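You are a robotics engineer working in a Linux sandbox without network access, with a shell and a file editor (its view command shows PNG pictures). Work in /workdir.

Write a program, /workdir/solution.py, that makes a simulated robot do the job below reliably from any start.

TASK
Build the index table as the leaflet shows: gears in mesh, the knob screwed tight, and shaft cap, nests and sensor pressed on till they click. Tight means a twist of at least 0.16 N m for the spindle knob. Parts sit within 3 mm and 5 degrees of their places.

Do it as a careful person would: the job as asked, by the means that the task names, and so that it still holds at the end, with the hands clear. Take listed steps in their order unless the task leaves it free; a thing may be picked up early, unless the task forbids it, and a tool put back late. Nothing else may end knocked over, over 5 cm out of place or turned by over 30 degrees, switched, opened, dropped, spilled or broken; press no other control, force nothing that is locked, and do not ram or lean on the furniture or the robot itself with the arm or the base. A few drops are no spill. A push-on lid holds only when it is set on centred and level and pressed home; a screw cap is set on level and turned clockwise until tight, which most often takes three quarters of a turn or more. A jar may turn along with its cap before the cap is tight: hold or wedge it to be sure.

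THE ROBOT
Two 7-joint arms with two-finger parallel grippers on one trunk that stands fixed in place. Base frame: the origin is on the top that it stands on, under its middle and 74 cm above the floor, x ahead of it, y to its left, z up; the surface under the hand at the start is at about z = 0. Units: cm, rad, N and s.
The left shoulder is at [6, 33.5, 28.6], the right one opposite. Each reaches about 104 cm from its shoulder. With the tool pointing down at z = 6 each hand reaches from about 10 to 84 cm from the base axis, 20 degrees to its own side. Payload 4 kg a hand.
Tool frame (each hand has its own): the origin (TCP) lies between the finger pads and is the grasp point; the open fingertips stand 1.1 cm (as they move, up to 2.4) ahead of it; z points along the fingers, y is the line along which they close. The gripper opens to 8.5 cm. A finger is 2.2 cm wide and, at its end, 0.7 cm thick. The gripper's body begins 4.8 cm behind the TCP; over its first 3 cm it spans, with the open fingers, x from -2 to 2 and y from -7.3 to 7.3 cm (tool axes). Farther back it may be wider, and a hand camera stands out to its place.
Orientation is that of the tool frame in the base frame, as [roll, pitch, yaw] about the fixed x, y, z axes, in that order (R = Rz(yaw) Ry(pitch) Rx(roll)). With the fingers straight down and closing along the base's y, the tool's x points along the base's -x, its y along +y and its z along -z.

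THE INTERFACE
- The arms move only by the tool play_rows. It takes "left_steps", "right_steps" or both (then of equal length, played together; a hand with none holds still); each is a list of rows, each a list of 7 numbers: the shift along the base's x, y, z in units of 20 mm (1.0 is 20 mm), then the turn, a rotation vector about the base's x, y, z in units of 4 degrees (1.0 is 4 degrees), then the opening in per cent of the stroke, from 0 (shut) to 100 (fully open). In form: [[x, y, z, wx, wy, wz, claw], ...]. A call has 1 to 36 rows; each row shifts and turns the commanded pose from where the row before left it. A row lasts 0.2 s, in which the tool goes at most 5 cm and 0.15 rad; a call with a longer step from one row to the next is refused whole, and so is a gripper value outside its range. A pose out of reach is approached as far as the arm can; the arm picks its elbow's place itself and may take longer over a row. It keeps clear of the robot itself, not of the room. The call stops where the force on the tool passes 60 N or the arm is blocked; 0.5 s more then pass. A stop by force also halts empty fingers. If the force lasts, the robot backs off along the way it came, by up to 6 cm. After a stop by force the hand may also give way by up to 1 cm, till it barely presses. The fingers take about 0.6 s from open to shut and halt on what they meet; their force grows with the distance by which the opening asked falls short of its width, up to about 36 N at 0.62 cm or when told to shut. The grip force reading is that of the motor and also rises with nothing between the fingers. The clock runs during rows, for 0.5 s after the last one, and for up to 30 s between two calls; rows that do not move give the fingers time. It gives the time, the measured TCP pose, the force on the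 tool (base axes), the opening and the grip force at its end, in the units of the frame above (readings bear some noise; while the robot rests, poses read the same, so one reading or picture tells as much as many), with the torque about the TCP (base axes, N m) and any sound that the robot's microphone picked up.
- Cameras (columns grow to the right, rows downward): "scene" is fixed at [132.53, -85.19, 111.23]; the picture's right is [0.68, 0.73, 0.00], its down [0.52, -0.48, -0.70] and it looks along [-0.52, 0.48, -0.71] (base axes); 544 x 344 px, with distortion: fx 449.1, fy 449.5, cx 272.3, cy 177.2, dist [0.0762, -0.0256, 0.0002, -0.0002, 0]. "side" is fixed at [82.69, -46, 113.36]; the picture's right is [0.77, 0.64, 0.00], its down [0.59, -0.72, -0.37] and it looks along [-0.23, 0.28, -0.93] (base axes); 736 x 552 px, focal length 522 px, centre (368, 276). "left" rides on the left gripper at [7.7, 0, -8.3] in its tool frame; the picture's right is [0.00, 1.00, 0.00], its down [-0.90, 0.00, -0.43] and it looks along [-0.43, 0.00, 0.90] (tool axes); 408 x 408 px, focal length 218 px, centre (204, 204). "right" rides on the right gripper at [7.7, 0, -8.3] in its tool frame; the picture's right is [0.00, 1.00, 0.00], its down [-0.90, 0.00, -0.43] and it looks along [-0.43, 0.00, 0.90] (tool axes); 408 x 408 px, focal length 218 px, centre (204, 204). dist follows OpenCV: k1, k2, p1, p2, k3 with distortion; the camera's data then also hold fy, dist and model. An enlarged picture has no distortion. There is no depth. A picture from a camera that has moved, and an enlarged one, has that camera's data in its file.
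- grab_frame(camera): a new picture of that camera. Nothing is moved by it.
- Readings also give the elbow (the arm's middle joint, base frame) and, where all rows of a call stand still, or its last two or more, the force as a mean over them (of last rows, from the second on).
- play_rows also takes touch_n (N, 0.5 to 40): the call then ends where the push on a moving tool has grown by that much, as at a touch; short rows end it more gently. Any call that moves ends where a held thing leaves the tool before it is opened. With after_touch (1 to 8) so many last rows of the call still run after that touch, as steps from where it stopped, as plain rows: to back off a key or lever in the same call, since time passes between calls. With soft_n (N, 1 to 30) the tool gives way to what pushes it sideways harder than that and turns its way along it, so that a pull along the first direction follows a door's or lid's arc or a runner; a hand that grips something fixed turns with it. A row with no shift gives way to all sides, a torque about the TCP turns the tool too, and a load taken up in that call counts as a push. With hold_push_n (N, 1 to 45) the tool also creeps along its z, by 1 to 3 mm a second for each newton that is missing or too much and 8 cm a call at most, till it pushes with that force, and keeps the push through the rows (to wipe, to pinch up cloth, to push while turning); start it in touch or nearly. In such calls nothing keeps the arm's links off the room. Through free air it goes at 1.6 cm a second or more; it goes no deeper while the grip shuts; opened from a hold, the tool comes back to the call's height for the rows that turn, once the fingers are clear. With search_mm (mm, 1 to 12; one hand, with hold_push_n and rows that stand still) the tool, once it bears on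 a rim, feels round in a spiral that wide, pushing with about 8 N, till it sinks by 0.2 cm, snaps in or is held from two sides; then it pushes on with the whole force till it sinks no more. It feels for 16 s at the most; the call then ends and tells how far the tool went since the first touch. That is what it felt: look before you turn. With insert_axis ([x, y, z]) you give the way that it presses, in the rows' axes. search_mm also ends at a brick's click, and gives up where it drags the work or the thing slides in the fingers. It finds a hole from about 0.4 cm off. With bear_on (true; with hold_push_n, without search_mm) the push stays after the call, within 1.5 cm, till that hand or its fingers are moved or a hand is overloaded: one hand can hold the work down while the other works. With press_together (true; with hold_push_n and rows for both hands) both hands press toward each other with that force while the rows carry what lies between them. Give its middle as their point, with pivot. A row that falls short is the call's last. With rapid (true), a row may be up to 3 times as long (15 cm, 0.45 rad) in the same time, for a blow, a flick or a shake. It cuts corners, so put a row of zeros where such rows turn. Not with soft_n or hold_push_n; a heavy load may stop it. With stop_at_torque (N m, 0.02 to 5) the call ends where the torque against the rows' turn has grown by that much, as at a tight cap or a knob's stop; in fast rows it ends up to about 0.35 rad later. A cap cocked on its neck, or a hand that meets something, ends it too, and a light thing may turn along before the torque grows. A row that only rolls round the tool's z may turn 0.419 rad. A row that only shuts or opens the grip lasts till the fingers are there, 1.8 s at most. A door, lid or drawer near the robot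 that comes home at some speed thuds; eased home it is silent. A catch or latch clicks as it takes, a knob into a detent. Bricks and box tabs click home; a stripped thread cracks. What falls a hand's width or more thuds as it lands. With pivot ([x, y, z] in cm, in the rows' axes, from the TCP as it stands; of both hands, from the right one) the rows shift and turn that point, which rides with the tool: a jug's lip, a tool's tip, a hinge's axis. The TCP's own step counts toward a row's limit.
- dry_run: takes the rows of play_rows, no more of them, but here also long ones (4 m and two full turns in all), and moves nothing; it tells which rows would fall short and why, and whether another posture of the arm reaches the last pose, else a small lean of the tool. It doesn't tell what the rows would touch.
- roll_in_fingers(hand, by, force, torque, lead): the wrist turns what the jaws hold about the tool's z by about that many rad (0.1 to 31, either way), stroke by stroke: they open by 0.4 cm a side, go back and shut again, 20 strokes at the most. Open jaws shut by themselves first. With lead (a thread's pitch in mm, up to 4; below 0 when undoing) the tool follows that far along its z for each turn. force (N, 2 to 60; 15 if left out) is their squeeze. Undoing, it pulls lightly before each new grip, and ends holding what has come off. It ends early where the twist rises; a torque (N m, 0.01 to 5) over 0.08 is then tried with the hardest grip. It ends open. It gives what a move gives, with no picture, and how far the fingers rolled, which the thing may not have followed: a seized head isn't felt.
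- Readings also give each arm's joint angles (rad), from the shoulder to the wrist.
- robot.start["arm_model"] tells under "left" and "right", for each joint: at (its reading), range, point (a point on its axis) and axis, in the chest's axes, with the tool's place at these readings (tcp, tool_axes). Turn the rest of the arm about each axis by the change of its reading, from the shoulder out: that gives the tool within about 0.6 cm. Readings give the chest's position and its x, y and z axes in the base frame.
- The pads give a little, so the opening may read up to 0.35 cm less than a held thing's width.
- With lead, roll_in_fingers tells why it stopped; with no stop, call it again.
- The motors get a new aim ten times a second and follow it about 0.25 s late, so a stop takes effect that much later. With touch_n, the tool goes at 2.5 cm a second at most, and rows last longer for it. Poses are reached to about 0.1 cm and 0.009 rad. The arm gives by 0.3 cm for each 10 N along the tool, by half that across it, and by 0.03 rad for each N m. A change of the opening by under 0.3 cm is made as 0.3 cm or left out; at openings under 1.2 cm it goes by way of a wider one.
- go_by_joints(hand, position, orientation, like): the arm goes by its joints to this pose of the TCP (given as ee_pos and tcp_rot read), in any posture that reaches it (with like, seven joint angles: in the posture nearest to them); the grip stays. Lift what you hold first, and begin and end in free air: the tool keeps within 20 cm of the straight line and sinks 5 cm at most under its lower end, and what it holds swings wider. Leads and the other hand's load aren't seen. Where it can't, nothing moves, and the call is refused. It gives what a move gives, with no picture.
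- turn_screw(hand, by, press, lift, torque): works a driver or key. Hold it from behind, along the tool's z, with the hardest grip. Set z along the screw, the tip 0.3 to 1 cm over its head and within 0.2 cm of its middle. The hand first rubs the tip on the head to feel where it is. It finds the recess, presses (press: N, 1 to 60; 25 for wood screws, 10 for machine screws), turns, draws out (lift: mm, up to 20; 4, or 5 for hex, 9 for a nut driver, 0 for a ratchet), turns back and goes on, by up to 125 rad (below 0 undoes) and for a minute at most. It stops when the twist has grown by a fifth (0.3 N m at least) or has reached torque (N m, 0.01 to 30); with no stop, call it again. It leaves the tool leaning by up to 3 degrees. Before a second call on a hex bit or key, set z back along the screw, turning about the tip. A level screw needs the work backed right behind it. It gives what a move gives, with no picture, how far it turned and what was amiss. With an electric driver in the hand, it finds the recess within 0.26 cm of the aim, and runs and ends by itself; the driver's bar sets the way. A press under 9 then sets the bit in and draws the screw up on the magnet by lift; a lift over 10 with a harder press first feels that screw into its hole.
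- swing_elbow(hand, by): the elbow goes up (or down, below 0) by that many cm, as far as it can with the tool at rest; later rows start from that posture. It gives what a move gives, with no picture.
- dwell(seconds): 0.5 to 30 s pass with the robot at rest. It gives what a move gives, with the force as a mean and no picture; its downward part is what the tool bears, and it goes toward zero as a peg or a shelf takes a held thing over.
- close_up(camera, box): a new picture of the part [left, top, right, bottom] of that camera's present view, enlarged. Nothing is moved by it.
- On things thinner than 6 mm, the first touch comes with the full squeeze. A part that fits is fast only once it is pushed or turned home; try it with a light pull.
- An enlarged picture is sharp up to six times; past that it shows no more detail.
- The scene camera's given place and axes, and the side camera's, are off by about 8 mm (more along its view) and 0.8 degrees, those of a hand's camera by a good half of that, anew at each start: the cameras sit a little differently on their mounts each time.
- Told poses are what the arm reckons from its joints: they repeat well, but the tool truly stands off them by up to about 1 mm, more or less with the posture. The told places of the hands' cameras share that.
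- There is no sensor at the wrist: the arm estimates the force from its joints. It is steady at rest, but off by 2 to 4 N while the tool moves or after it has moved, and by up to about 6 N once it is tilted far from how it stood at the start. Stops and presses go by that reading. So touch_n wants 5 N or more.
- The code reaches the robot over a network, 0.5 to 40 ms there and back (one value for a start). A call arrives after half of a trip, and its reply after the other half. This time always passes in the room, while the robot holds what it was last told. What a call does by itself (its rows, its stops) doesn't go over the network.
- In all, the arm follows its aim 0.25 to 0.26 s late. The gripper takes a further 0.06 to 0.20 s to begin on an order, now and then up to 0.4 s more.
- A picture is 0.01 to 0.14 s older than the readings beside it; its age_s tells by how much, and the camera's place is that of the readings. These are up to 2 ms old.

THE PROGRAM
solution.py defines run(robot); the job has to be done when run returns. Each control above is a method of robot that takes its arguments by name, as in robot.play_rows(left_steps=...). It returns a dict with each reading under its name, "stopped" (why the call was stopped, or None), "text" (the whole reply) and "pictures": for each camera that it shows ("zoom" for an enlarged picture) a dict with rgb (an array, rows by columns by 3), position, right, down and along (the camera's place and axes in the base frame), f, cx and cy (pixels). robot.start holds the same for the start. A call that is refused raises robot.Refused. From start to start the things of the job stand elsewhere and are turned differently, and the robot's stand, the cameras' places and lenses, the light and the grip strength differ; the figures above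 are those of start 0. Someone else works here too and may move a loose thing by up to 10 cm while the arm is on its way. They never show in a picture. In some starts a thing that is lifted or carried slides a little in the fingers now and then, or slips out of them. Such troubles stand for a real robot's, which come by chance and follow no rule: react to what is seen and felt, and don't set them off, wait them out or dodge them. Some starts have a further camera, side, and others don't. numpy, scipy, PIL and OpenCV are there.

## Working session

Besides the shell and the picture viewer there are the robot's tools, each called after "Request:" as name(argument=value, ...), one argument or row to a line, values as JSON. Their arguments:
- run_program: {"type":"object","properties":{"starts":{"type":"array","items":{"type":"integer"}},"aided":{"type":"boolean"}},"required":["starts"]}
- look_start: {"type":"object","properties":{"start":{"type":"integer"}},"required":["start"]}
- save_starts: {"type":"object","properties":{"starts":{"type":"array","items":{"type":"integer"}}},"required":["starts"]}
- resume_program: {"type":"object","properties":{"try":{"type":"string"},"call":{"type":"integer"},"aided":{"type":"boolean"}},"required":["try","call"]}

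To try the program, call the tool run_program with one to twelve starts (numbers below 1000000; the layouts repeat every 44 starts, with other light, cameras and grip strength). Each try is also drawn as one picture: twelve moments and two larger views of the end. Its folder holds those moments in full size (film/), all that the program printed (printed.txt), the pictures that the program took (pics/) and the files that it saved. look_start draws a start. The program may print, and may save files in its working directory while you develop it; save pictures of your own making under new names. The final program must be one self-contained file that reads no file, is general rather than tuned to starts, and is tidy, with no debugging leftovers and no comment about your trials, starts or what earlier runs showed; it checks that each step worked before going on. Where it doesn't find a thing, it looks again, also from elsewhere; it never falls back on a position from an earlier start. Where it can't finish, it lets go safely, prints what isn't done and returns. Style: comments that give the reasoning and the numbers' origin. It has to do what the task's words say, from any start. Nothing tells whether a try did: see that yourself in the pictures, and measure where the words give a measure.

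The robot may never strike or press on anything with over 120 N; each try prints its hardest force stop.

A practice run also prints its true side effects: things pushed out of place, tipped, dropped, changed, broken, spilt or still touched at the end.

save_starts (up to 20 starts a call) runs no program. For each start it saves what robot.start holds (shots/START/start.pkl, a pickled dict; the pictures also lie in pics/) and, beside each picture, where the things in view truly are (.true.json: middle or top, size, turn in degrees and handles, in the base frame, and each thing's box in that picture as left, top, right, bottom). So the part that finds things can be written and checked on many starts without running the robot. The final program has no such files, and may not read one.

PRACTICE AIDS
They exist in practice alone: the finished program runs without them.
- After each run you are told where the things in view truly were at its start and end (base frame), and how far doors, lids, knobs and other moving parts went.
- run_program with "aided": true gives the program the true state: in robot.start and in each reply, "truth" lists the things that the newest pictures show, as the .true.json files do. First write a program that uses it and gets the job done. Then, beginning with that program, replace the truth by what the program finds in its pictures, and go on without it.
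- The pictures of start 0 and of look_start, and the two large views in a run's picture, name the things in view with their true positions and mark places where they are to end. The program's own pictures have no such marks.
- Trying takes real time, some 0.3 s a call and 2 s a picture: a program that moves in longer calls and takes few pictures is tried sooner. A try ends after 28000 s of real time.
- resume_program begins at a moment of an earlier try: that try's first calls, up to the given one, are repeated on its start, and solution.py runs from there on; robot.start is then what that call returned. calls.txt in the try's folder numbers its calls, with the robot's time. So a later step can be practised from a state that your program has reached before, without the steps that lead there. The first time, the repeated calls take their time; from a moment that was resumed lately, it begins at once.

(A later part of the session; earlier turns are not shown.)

View /workdir/runs/028_start203/film.png

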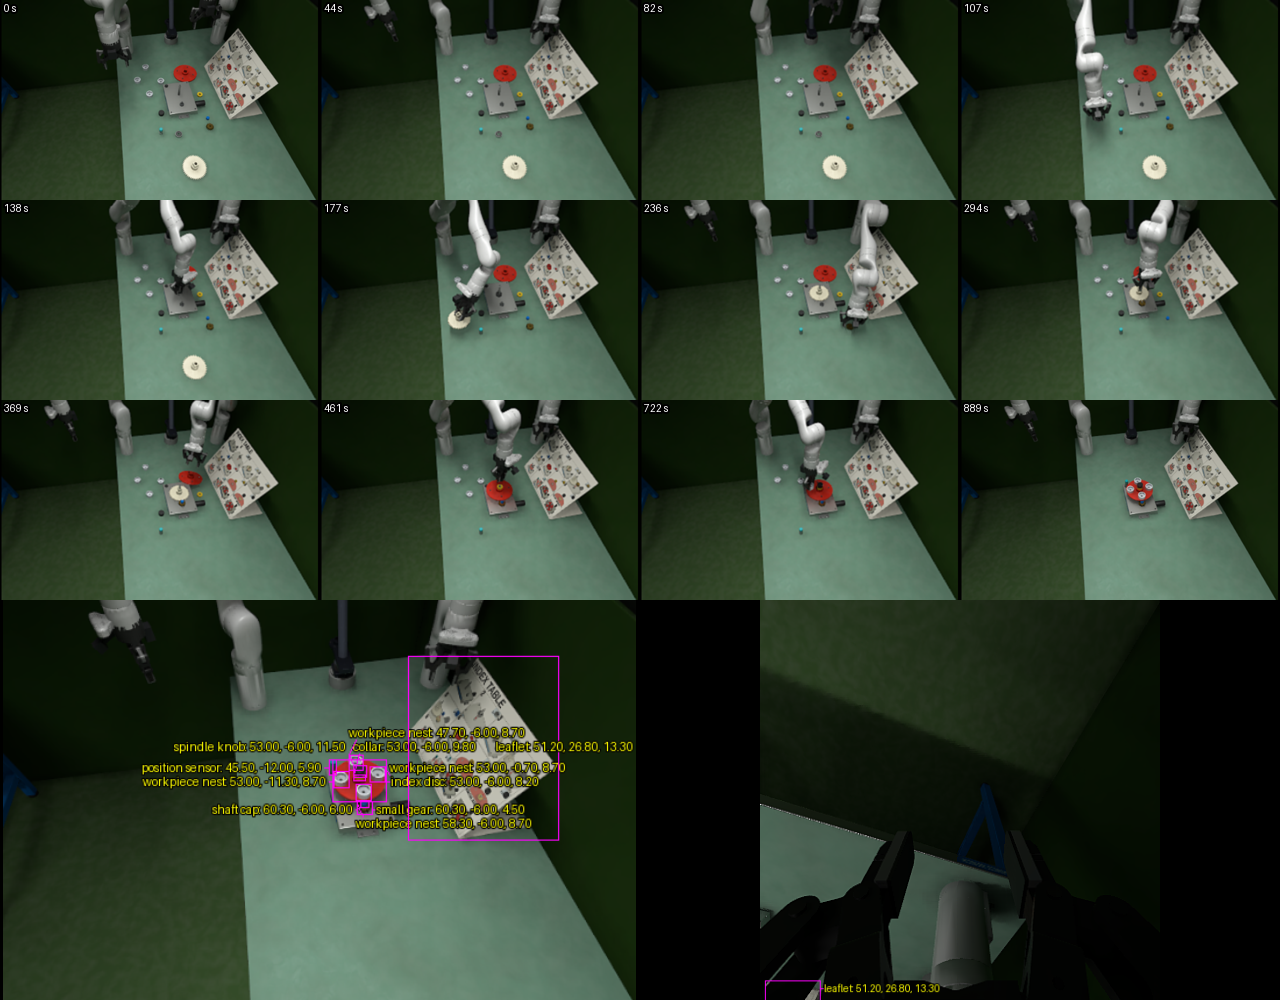

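View /workdir/runs/028_start201/film.png

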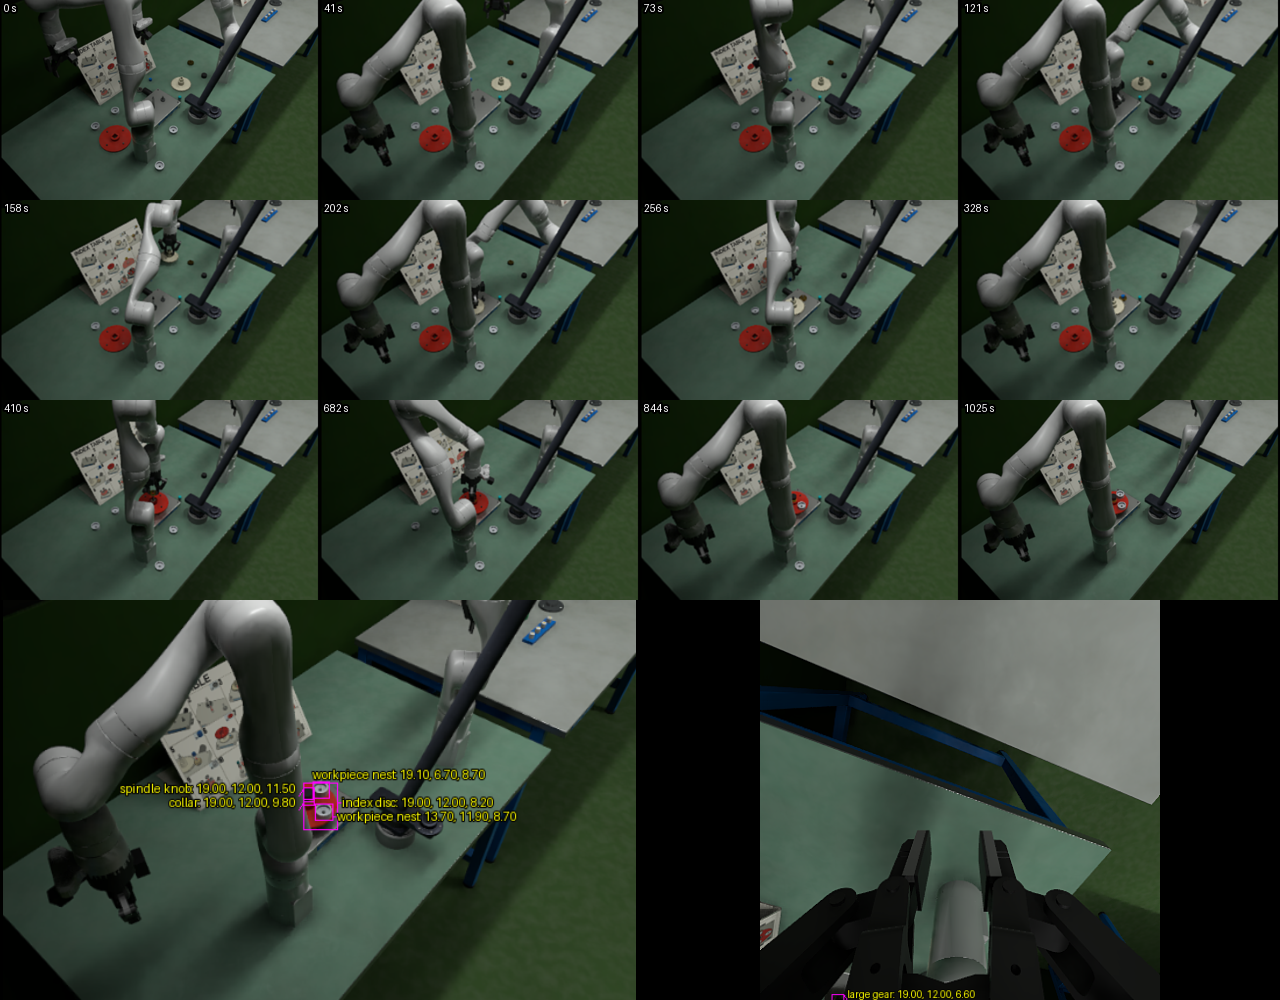

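```bash
cd /workdir; sed -n 1,30p src/10_head.py; cat src/60_job.py
```

```text
"""Builds the index table in the leaflet's order: bearing, large gear, small gear, shaft cap,
index disc, collar, spindle knob, four nests, position sensor.

The bolted base plate and the leaflet are found in the first pictures. Each hand camera is then
calibrated on the plate, because its told place is some 5 mm off and the parts fit with 0.4 mm
of play. Parts are found and measured by fitting their known edges to enlarged pictures. A part
is set on with the fingers straight down; one that no arm can take so, or that has fallen over,
is first moved with the fingers leaning. A step counts as done once its part is seen in place
and, where there is one, its click was heard or its twist reached; else it is tried anew from
wherever the part now lies. Lengths are in cm, angles in rad, forces in N.
"""
import re
from dataclasses import dataclass, field
from functools import lru_cache, partial
from itertools import product

import cv2
import numpy as np
from scipy.optimize import least_squares
from scipy.sparse.csgraph import dijkstra
from scipy.spatial.transform import Rotation

UP = np.array([0.0, 0.0, 1.0])


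class Trouble(Exception):
    """A step did not work out."""


class Refusal(Trouble):
# ---------------------------------------------------------------- the job

OPEN_BY = 1.1                   # the gap beyond a part's width; hand and part are each known to 0.15
PAD = 1.1                       # half a finger's width
CARRY = SPINDLE_TOP + 4.5       # the height of a part's foot over the plate
BEARING_DROP = 2.0              # the palm would meet the spindle, so the bearing slides the last bit
SEATED = 0.3                    # a part that is caught on its post stands at least 0.7 too high
PUSH_FITS = (CAP, NEST, SENSOR)
LEANS = sorted(np.arange(-7, 6) * 0.16, key=abs)    # beyond these the camera or the wrist meets the bench
SQUARE = 0.035                  # with the table turned by no more, the nests are within 0.2 of their places
TRIES = 16                      # a part that lies upside down and far off takes five


def gaps(kind):
    return [kind.width, kind.width + OPEN_BY]


def tipping(part, lean):
    """By how much this lean has to change to put a fallen part down upright, or else on its side;
    0 if the hand can't lean so far."""
    for tilt in (0.0, ON_SIDE):
        change = (part.tilt - tilt) * (-1 if lean > 0 else 1)
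        if part.tilt > 1.2 * tilt and min(LEANS) <= lean + change <= max(LEANS):
            return change
    return 0.0


def grasps(part, lean=0.0, count=0):
    """Tool poses that take a part by its sides, low down, for headings all round; a leaning pad
    takes it by its lowest corner. Unless their count is given, they put two of the small gear's teeth on each
    pad. On a fallen part the pads stay within its foot and its side, so that it can be set down on either."""
    kind, dip, level = part.kind, PAD * np.sin(lean), PAD * np.cos(lean)
    if part.flat:
        count = count or (SMALL_TEETH if kind is SMALL_GEAR else 48)
        axes = fingers_down(part.yaw + 2 * np.pi * np.arange(count) / count, lean)
        ahead = np.sign(lean) * min(abs(dip), kind.radius - 0.2 - level) if tipping(part, lean) else dip
        tips = part.spot + ahead * np.cross(axes[:, :, 1], UP) + (kind.floor + 0.25 + abs(dip)) * UP
    else:       # the fingers can close only along its one level diameter
        headings = part.yaw + np.pi * (lean > 0) + np.array([0] if tipping(part, lean) else [0, np.pi])
        axes = fingers_down(headings, lean)
        ahead = PAD * axes[:, :, 2] @ part.frame.axes[:, 0]
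        tips = part.frame(np.c_[ahead, 0 * ahead, kind.floor + 0.2 + np.abs(ahead)])
        tips[:, 2] = np.maximum(tips[:, 2], part.spot[2] + 0.2 + abs(dip))
    return tips - tip_ahead(kind.width) * axes[:, :, 2], axes


def best_stand(arm, part, lean=0.0, slant=0.0, short=0.0, count=48):
    """The best of these grasps and its worth. The hand comes from above, and slant from behind;
    it stops short of the part's middle by so much."""
    places, axes = grasps(part, lean, count)
    forward = np.cross(axes[:, :, 1], UP)
    places, rises = places - short * forward, HOVER * UP - slant * forward
    worth = arm.rate(places, axes, rises, gaps(part.kind), part)
    best = worth.argmax()
    return worth[best], Stand(Pose(places[best], axes[best]), rises[best])


class Job:
    def __init__(self, robot):
        self.link = Link(robot)
        self.arms = left, right = [Arm(self.link, side) for side in ("left", "right")]
        left.other, right.other = right, left
        self.random = np.random.default_rng(0)
        self.bench = self.active = None
        self.lost_at = None     # where a part last went missing
        self.touched = False    # whether the machine may have changed since the last look at it

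    def use(self, arm):
        """Only one arm works at a time; the other waits out of its way."""
        if arm is not self.active:
            arm.other.park()
            self.active = arm
        return arm

    def find_bench(self):
        """True fits score over 1.0 for the plate and 0.6 for the leaflet, of 2 at the most. For
        other views the hands rise and turn on the spot, which is safe wherever things stand."""
        pictures, views = self.link.now["pictures"], []
        for spare in (0.15, 0.15, 0.1, 0.0, -0.15):
            balls = np.vstack([TRUNK] + [arm.balls() for arm in self.arms])
            views += [View(picture, balls=balls + (0, 0, 0, 0.4 if name in ("left", "right") else 1.0))
                      for name, picture in pictures.items()]
            plate, plate_fit = find_plate(views)
            leaflet, leaflet_fit = find_leaflet(views, plate)
            if plate_fit > 1.0 + spare and leaflet_fit > 0.6 + spare:
                break
            for arm in self.arms:
                arm.line(arm.aim.moved(4 * UP))
                arm.swing(arm.joints - (0, 0, 0, 0, 0, 0, 0.7) * np.sign(arm.joints))
            pictures = {name: self.link.call("grab_frame", camera=name)["pictures"][name] for name in pictures}
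        else:
            raise Missing("the base plate and the leaflet can't be found")
        self.bench, self.lost_at = Bench(plate, leaflet), plate.at
        for arm in self.arms:
            arm.bench = self.bench
        for arm in self.arms:
            arm.choose_rest()

    def calibrate(self):
        """An arm that fails in this can still fetch parts for the other."""
        for arm in 2 * sorted(self.arms, key=lambda arm: norm(arm.pose.at - self.bench.plate.at)):
            try:
                if not arm.plate:
                    calibrate(self.use(arm))
                    self.bench.plate = Pose.flat(*arm.plate.at[:2], 0, arm.plate.yaw)
            except Trouble as trouble:
                report(trouble)
        if not any(arm.plate for arm in self.arms):
            raise Missing("neither hand camera makes out the base plate")

    def search(self, kinds):
        """Looks over the bench, place by place, till no part of these kinds is missing. A single
        one may have fallen, so the tops of the machine and of the other parts are searched as well."""
        bench = self.bench
        tops = bench.tops(self.lost_at) if len(kinds) == 1 and not kinds[0].wide else []
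        cells = bench.plate(grid(*(np.arange(low + 2, high, 3.0) for low, high in zip(BENCH_LOW, BENCH_HIGH)), [1.0]))
        cells = np.vstack([cells[bench.distance(cells) > 1]]
                          + [middle + ring(0.6 * radius, 1.0)[::6, 0] for middle, radius in tops])
        # Parts lie within reach of the work; one that was moved or has fallen is seldom over 15 from there.
        worth = np.exp(-(norm(cells - bench.plate.at) / 45) ** 2)
        worth += 10 * (len(kinds) == 1) * np.exp(-(norm((cells - self.lost_at)[:, :2]) / 15) ** 2)
        for _ in range(14):
            if not bench.missing(kinds):
                return
            view = take_stock(self.active)
            for middle, radius in tops:
                if bench.missing(kinds) and visible(view.pose, middle[None] + UP, TRUNK, view.solids)[0]:
                    search_top(self.active, middle, radius)
            if not bench.missing(kinds):
                return
            # A cell counts as seen if a part on it would show whole; a second look is still worth a little.
            around = [visible(view.pose, cells + step, view.balls, view.solids) for step in ring(2.0, 0)[::12, 0]]
            worth[np.all(around, 0)] *= 0.03
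            choices = [(*best_lookout(arm, cells, worth, self.random), arm) for arm in self.arms]
            _, pose, arm = max(choices, key=lambda choice: choice[0] * (1.5 if choice[2] is self.active else 1))
            try:
                if pose:
                    self.use(arm).travel(pose)
            except Trouble as trouble:
                report(trouble)

    def overlooks(self):
        """Brings a calibrated hand to one view of the machine after another."""
        arm = self.active if self.active.plate else self.active.other
        if arm is self.active and norm((arm.pose.at - arm.plate.at)[:2]) < 13:
            yield arm
        for stand in calibration_stands(arm):
            self.use(arm).travel(stand)
            yield arm

    def survey(self, seat=None):
        """Measures the table's turn. Gives the seat's part if it shows on its post from any side."""
        bench, measured, seen = self.bench, GEAR_SEAT not in self.bench.filled, None
        for arm in self.overlooks():
            if not measured:
                turn, fit = match_table(arm.zoom(arm.plate(7 * UP), 8.5), arm.plate, bench.filled)
                measured = fit > SURE
                bench.turn = turn if measured else bench.turn
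            if seat and not seen:
                guess = Part(seat.kind, arm.plate * seat.pose(bench.turn))
                part, fit = match_seated(arm.zoom(guess.middle + 0.5 * UP, seat.kind.reach + 1.5), guess)
                seen = part if fit > SURE else None
            if measured and (seen or not seat):
                break
        return seen

    # -------- choosing

    def seat_ratings(self, seat):
        """The least lean with which an arm gets to the seat, and for each such arm how well it can
        set the part on with each of the grasps. The knob is rolled about the fingers, so they can't lean."""
        kind = seat.kind
        for lean in LEANS[:1 if kind is KNOB else 5]:
            ratings = {}
            for arm in (arm for arm in self.arms if arm.plate):
                part = Part(kind, arm.plate * seat.pose(self.bench.turn).moved(BEARING_DROP * (kind is BEARING) * UP))
                worth = arm.rate(*grasps(part, lean), (CARRY - part.pose.at[2]) * UP, gaps(kind), part)
                if worth.max() > -np.inf:
                    ratings[arm] = worth
            if ratings:
                return lean, ratings
        raise Cramped(f"no arm reaches the place of the {kind.name}")

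    def direct_plan(self, kind, lean, ratings):
        """The best arm, upright part, grasp and turn of the part at its seat."""
        best = (-np.inf, None)
        for (arm, at_seat), part in product(ratings.items(), self.bench.loose_of(kind)):
            if part.tilt:
                continue
            places, axes = grasps(part, lean)
            taking = arm.rate(places, axes, HOVER * UP, gaps(kind), part)
            turns = 2 * np.pi * np.arange(len(axes)) / len(axes)
            fits = np.abs(wrap(turns[:, None] - turns, kind.period or turns[1])) < 0.01
            worth = np.where(fits, taking[:, None] + at_seat, -np.inf) + (arm is self.active)
            i, j = np.unravel_index(worth.argmax(), worth.shape)
            if worth[i, j] > best[0]:
                best = (worth[i, j], (arm, part, Stand(Pose(places[i], axes[i]), HOVER * UP), turns[j] - turns[i]))
        return best[1]

    def free_spot(self, arm, held, lean, takers):
        """A stand that puts a held part down with this lean: near the hand, with room for the fingers
        all round, and where one of the takers can take it straight from above, or tip it back."""
        bench, kind = self.bench, held.kind
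        spots = bench.plate(grid(*(np.arange(low, high, 3.0) for low, high in zip(BENCH_LOW, BENCH_HIGH)), [0.0]))
        room = np.minimum(bench.distance(spots), bench.inset(spots)) - max(kind.radius + 1.5, kind.reach + 1, 5)
        for pose in arm.failures:
            room[norm(spots - pose.at) < 12] = 0
        feet = np.array([np.zeros(2)] + [each.chain.shoulder[:2] for each in self.arms])
        away = norm(spots[:, None, :2] - feet)
        reach = away[:, [1 + self.arms.index(taker) for taker in takers]]
        usable = (room > 0) & (away.min(1) > 12 + kind.radius) & ((reach > 28) & (reach < 64)).any(1)
        cost = 0.03 * norm(spots - arm.pose.at) + 0.02 * norm(spots - bench.plate.at) - 0.4 * np.minimum(room, 4)
        axes = fingers_down(np.arange(12) * np.pi / 6, lean)
        under = np.array([Part(kind, Pose(0 * UP, each) * held.pose).spot for each in axes])
        for k in sorted(np.flatnonzero(usable), key=cost.__getitem__)[:150]:
            worth = arm.rate(spots[k] - under, axes, HOVER * UP, gaps(kind))
            stand = Stand(Pose((spots[k] - under)[worth.argmax()], axes[worth.argmax()]), HOVER * UP)
            part = Part(kind, stand.pose * held.pose).settled()
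            onward = product(self.arms, (0.8, -0.8)) if part.tilt else product(takers, [0.0])
            if worth.max() > 0 and any(best_stand(taker, part, lean, count=6)[0] > 0 for taker, lean in onward):
                return stand
        return None

    def moving_plan(self, kind, takers):
        """An arm, part, grasp and free spot that bring a part of this kind within the takers' reach,
        or else within the easy reach of the arm itself. A fallen part is tipped back if that can be
        done where it lies; if its top is against something, it is first taken as if by that end,
        with the pads standing out over its foot. Coming at a slant gets under the trunk's clamp;
        with the part at their edge, the pads get at one that is against a wall."""
        def plan(arm, part, grasp, lean, takers):
            spot = self.free_spot(arm, Part(kind, grasp.pose.inverse() * part.pose), lean, takers)
            return spot and (arm, part, grasp, spot)

        parts = self.bench.loose_of(kind)
        holds = [(part, part) for part in parts] + [(part, part.flipped()) for part in parts if np.sin(part.tilt) > 0.6]
        options, shorts = [], (0, 0.7, -0.7) if self.bench.squeeze else (0,)
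        for short, slant, lean, arm, (part, as_if) in product(shorts, (0, 7, -7), LEANS, self.arms, holds):
            if short and not part.flat:
                continue
            worth, grasp = best_stand(arm, as_if, lean, slant, short)
            tip = tipping(part, lean) if as_if is part and not short else 0.0
            good = worth > 1.5 and (tip or not part.tilt) and plan(arm, part, grasp, lean + tip, takers)
            if good:
                return good
            if worth > -np.inf:
                options.append((worth - 0.7 * abs(lean) - abs(short) + 4 * bool(tip), arm, part, grasp, lean + tip))
        options.sort(key=lambda option: -option[0])
        for (_, arm, part, grasp, lean), own in product(options[:6], (False, True)):
            good = plan(arm, part, grasp, lean, [arm] if own else takers)
            if good:
                return good
        raise Cramped(f"no arm can take the {kind.name}")

    # -------- handling

    def take(self, arm, part, grasp):
        """Looks at the part once more from above it, since it may have been moved, and picks it up."""
        kind, held, self.lost_at = part.kind, grasp.pose.inverse() * part.pose, part.spot
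        self.use(arm).set_gap(kind.width + OPEN_BY)
        arm.approach(grasp)
        take_stock(arm)
        seen = match_again(arm.zoom(part.middle, kind.radius + kind.height / 2 + 1), part)
        if not seen or part not in self.bench.loose:
            self.bench.forget(part)
            arm.fail(f"the {kind.name} isn't where it was")
        # The hand follows only such a turn about the part's own axis as makes a difference to its seat.
        spun = (part.pose.inverse() * seen.pose).yaw
        pose = seen.pose * Pose.flat(0, 0, 0, (wrap(spun, kind.period) if kind.period and not seen.tilt else 0) - spun)
        changed = Rotation.from_matrix(part.pose.axes.T @ pose.axes).magnitude() > 0.12
        part.pose, grasp.pose = pose, pose * held.inverse()
        if changed or arm.rate(grasp.pose.at, grasp.pose.axes, grasp.rise, gaps(kind), part)[0] == -np.inf:
            raise Trouble(f"the {kind.name} has to be taken another way")
        if arm.line(grasp.pose, 0.5, touch_n=10):
            arm.fail(f"the hand was stopped at the {kind.name}")
        self.bench.forget(part)
        arm.set_gap(0)
        arm.held = Part(kind, arm.pose.inverse() * part.pose)
        arm.held.pose.at[1] = 0         # the fingers centre it
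        if not arm.holds():
            arm.fail(f"the fingers didn't get the {kind.name}")
        arm.back_out()

    def let_go(self, arm):
        kind, arm.held = arm.held.kind, None
        arm.set_gap(kind.width + OPEN_BY)
        arm.back_out()

    def put_down(self, arm, spot):
        """It may have slid by 1 in the fingers, so the bench is felt for."""
        arm.approach(spot)
        if not arm.line(spot.backed(0.25), 0.5, touch_n=10):
            arm.line(spot.backed(-0.03), 0.25, touch_n=6)
        part = Part(arm.held.kind, arm.pose * arm.held.pose)
        if not arm.holds() or part.spot[2] > 1.5:
            arm.fail(f"the {part.kind.name} didn't get down to the bench")
        self.bench.loose.append(part.settled())
        self.let_go(arm)

    def check_hold(self, arm):
        """Measures how the part sits in the fingers: it may have slid or tipped on the way."""
        kind = arm.held.kind
        view = arm.zoom(arm.pose(arm.held.middle), kind.radius + kind.height / 2 + 0.7)
        pose, fit = match_held(view, arm.pose, arm.held)
        if fit < SURE - 0.1:        # the hand's shadow lies on it
            arm.fail(f"the {kind.name} can't be made out in the fingers")
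        tipped, arm.held.pose = np.arccos(min(pose.axes[:, 2] @ arm.held.pose.axes[:, 2], 1)), pose
        # The knob is rolled about the tool's own axis, so it has to be on that.
        if tipped > 0.12 or kind is KNOB and norm(pose(np.outer((0, kind.height), UP))[:, :2]).max() > 0.2:
            raise Trouble(f"the {kind.name} sits askew in the fingers")

    def find_peg(self, arm, place):
        """A nest's place as its peg stands now: the table turns under a light push."""
        guesses = [arm.plate * Pose.flat(0, 0, 0, turn) * arm.plate.inverse() * place for turn in span(0.2, 0.01)]
        view = arm.zoom(place.at, 2.5)
        pose = view.refine(peg_wire, view.search(peg_wire, guesses, 0.16, 0.04), (0.1, 0.1, *[FIXED] * 4))
        if view.support(peg_wire, pose) < SURE - 0.1:
            arm.fail("the nest's peg can't be made out")
        return pose.at

    def press_home(self, arm):
        """Push fits take up to 24 N, and their click tells that they are home. Then the push is eased off."""
        for force in (16, 26, 36, 2):
            if force == 2 or not self.link.snaps:
                arm.play([arm.aim] * 8, hold_push_n=force, insert_axis=[0, 0, -1])
        return self.link.snaps > 0

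    def screw_tight(self, arm):
        """0.25 N m leaves a margin over the 0.16 asked for, as the robot only estimates the twist.
        The thread has a lead of 1.25 mm and takes six turns; a call lasts for two of them. A knob
        that binds within three turns, or never does, sits askew and is screwed off again."""
        def roll(by, **options):
            lead = 1.25 * np.sign(by)
            reply = self.link.call("roll_in_fingers", hand=arm.side, by=by, force=30, lead=lead, **options)
            arm.aim = arm.pose
            return abs(reply["fingers rolled"]), reply["stopped"] or ""

        rolled, stopped = 0.0, ""
        while rolled < 70 and not stopped:
            more, stopped = roll(20, torque=0.25)
            rolled += max(more, 1)
        if rolled > 19 and "torque asked for" in stopped:
            return True
        for _ in range(6):
            roll(-20)
            if arm.holds():
                return False
        raise Trouble("the knob doesn't come off again")

    def set_on(self, arm, seat, turn):
        """Lowers the held part on to its post, turned so much from its seat, and brings it home."""
        kind, lowest = seat.kind, BEARING_DROP * (seat.kind is BEARING)
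        place = arm.plate * seat.pose(self.bench.turn) * Pose.flat(0, 0, 0, turn)
        post = seat.post_top - seat.home.at[2]

        def tool(height):
            return goal.moved(height * UP) * arm.held.pose.inverse()

        def height():
            return (place.inverse() * arm.pose * arm.held.pose).at[2]

        # If teeth meet teeth, or the square its socket's rim, it is tried a little to either side.
        for twist in np.array([0, 1, -1]) * {SMALL_GEAR: SMALL_GEAR.period / 4, DISC: 0.04}.get(kind, 0):
            goal = place * Pose.flat(0, 0, 0, twist)
            arm.back_out()
            arm.approach(Stand(tool(lowest), (CARRY - seat.home.at[2] - lowest) * UP))
            self.link.snaps = 0
            if kind is NEST:
                goal.at = self.find_peg(arm, place)
            if arm.line(tool(post + 2), 0.5, touch_n=12):
                arm.fail(f"the {kind.name} was stopped above its place")
            self.check_hold(arm)
            if arm.rate(tool(lowest + 0.1).at, tool(0).axes, 0 * UP, gaps(kind), Part(kind, goal))[0] == -np.inf:
                raise Trouble(f"the {kind.name} can't be set on as it is held")
            arm.line(tool(post + 0.5), 0.7)
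            arm.line(tool(lowest or -0.3), 0.25, touch_n=7)
            # The knob's thread takes 0.8 above its seat; higher up it stands on the spindle's tip.
            if arm.holds() and not self.link.snaps and height() > lowest + (1.0 if kind is KNOB else SEATED):
                arm.play([arm.aim] * 3, hold_push_n=10, search_mm=3, insert_axis=[0, 0, -1])
            if not arm.holds():
                raise Trouble(f"the {kind.name} slipped out")
            if kind in PUSH_FITS:
                home = self.press_home(arm)
            elif kind is KNOB:
                home = height() < 1.1 and self.screw_tight(arm)
            else:
                home = height() < lowest + SEATED
            if home:
                self.bench.filled.append(seat)
                return self.let_go(arm)
        arm.fail(f"the {kind.name} doesn't go home")

    # -------- the steps

    def confirm(self, seat):
        """Whether the part is seen to be in its place. One that slipped on to its post may be; but
        a click or a tight thread has to have been felt, or else the part is taken up again."""
        bench, kind = self.bench, seat.kind
        felt = seat in bench.filled
        part = self.survey(seat if felt or bench.missing([kind]) else None)
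        home = part and part.pose.at[2] < seat.home.at[2] + 1.5 * SEATED and (felt or kind not in (*PUSH_FITS, KNOB))
        bench.filled = [other for other in bench.filled if other is not seat] + [seat] * bool(home)
        if part and not home:
            bench.loose.append(part)
        self.touched = False
        return bool(home)

    def fit(self, seat):
        """One attempt at a step, which may only get its part nearer. Gives whether the step is done."""
        kind = self.bench.wanted = seat.kind
        if self.touched and self.confirm(seat):
            return True
        self.search([kind])
        if not self.bench.loose_of(kind):
            self.touched = True
            raise Missing(f"the {kind.name} can't be found")
        lean, ratings = self.seat_ratings(seat)
        plan = self.direct_plan(kind, lean, ratings)
        if not plan:
            arm, part, grasp, spot = self.moving_plan(kind, list(ratings))
            self.take(arm, part, grasp)
            self.put_down(arm, spot)
            return False
        arm, part, grasp, turn = plan
        self.take(arm, part, grasp)
        self.touched, self.lost_at = True, self.bench.plate.at
        self.set_on(arm, seat, turn)
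        return self.confirm(seat)

    def straighten(self):
        """The table turns freely, and pressing the nests on turns it a little. With a nest as its
        handle it is set square to the plate as in the leaflet, by 0.3 at a time. Gives whether it was."""
        bench, best = self.bench, (-np.inf,)
        self.survey()
        off = np.clip(wrap(bench.turn, np.pi / 2), -0.3, 0.3)
        if abs(off) < SQUARE:
            return True
        for arm, seat in product((arm for arm in self.arms if arm.plate), NEST_SEATS):
            nest = Part(NEST, arm.plate * seat.pose(bench.turn))
            back = arm.plate * Pose.flat(0, 0, 0, -off) * arm.plate.inverse()
            places, axes = grasps(nest, count=24)
            worth = (arm.rate(places, axes, HOVER * UP, gaps(NEST), nest) + (arm is self.active)
                     + arm.rate(back(places), back.axes @ axes, HOVER * UP, gaps(NEST), nest))
            if worth.max() > best[0]:
                best = (worth.max(), arm, Pose(places[worth.argmax()], axes[worth.argmax()]), back)
        if len(best) == 1:
            raise Cramped("no hand gets at a nest to turn the table")
        _, arm, grasp, back = best
        self.use(arm).set_gap(NEST.width + OPEN_BY)
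        arm.approach(Stand(grasp, HOVER * UP))
        if arm.line(grasp, 0.5, touch_n=10):
            arm.fail("the hand was stopped at the nest")
        goal = back * arm.pose
        arm.set_gap(0)
        # The arm lags by up to 0.2 in so short a move; a second one makes that up.
        if not arm.line(back * grasp, 0.2, touch_n=20):
            arm.line(arm.aim.moved((goal.at - arm.pose.at) * (1, 1, 0)))
        arm.set_gap(NEST.width + OPEN_BY)
        arm.back_out()
        return False

    def recover(self):
        """Backs the hand out of what it was doing, and leaves what it holds on the bench."""
        arm = self.active
        if arm.held:
            self.link.call("dwell", seconds=0.5)        # fingers that have lost their part need time to shut
        if arm.held and not arm.holds():
            kind, arm.held, self.lost_at = arm.held.kind, None, arm.pose.at
            arm.set_gap(kind.width + OPEN_BY)
        arm.back_out()
        if arm.held:
            # The lean with which it stands upright, or else lies level.
            x, _, z = arm.held.pose.axes[:, 2]
            leans = [lean for lean in wrap(np.arctan2(-x, -z) + ON_SIDE * np.array([0, 1, -1, 2])) if -1.2 < lean < 0.9]
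            spot = self.free_spot(arm, arm.held, leans[0], [arm]) or self.free_spot(arm, arm.held, leans[0], self.arms)
            if not spot:
                raise Cramped(f"there is no free spot for the {arm.held.kind.name}")
            self.put_down(arm, spot)

    def leave(self):
        self.active.park()
        return True

    def persist(self, attempt):
        """Makes attempts till one says that it is done; gives whether one did."""
        searches = self.bench.squeeze = 0
        for _ in range(TRIES):
            try:
                self.recover()
                if attempt():
                    return True
            except Trouble as trouble:
                report(trouble)
                searches += isinstance(trouble, Missing)
                self.bench.squeeze = min(self.bench.squeeze + 0.3 * isinstance(trouble, Cramped), 0.9)
            if searches == 2:
                break
        return False

    def build(self):
        """Gives what isn't done. Each step rests on those before it, so none is skipped."""
        seats, undone = list(SEATS), []
        try:
            self.find_bench()
            self.calibrate()
            self.search(KINDS)
            while seats and self.persist(partial(self.fit, seats[0])):
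                seats.pop(0)
        except Trouble as trouble:
            report(trouble)
        if not seats and not self.persist(self.straighten):
            undone.append("setting the table square")
        if self.active and not self.persist(self.leave):
            undone.append("getting the hands clear")
        return [f"fitting the {seat.kind.name}" for seat in seats] + undone


def run(robot):
    undone = Job(robot).build()
    print("Not done: " + ", ".join(undone) + "." if undone else "The index table is built.")
```

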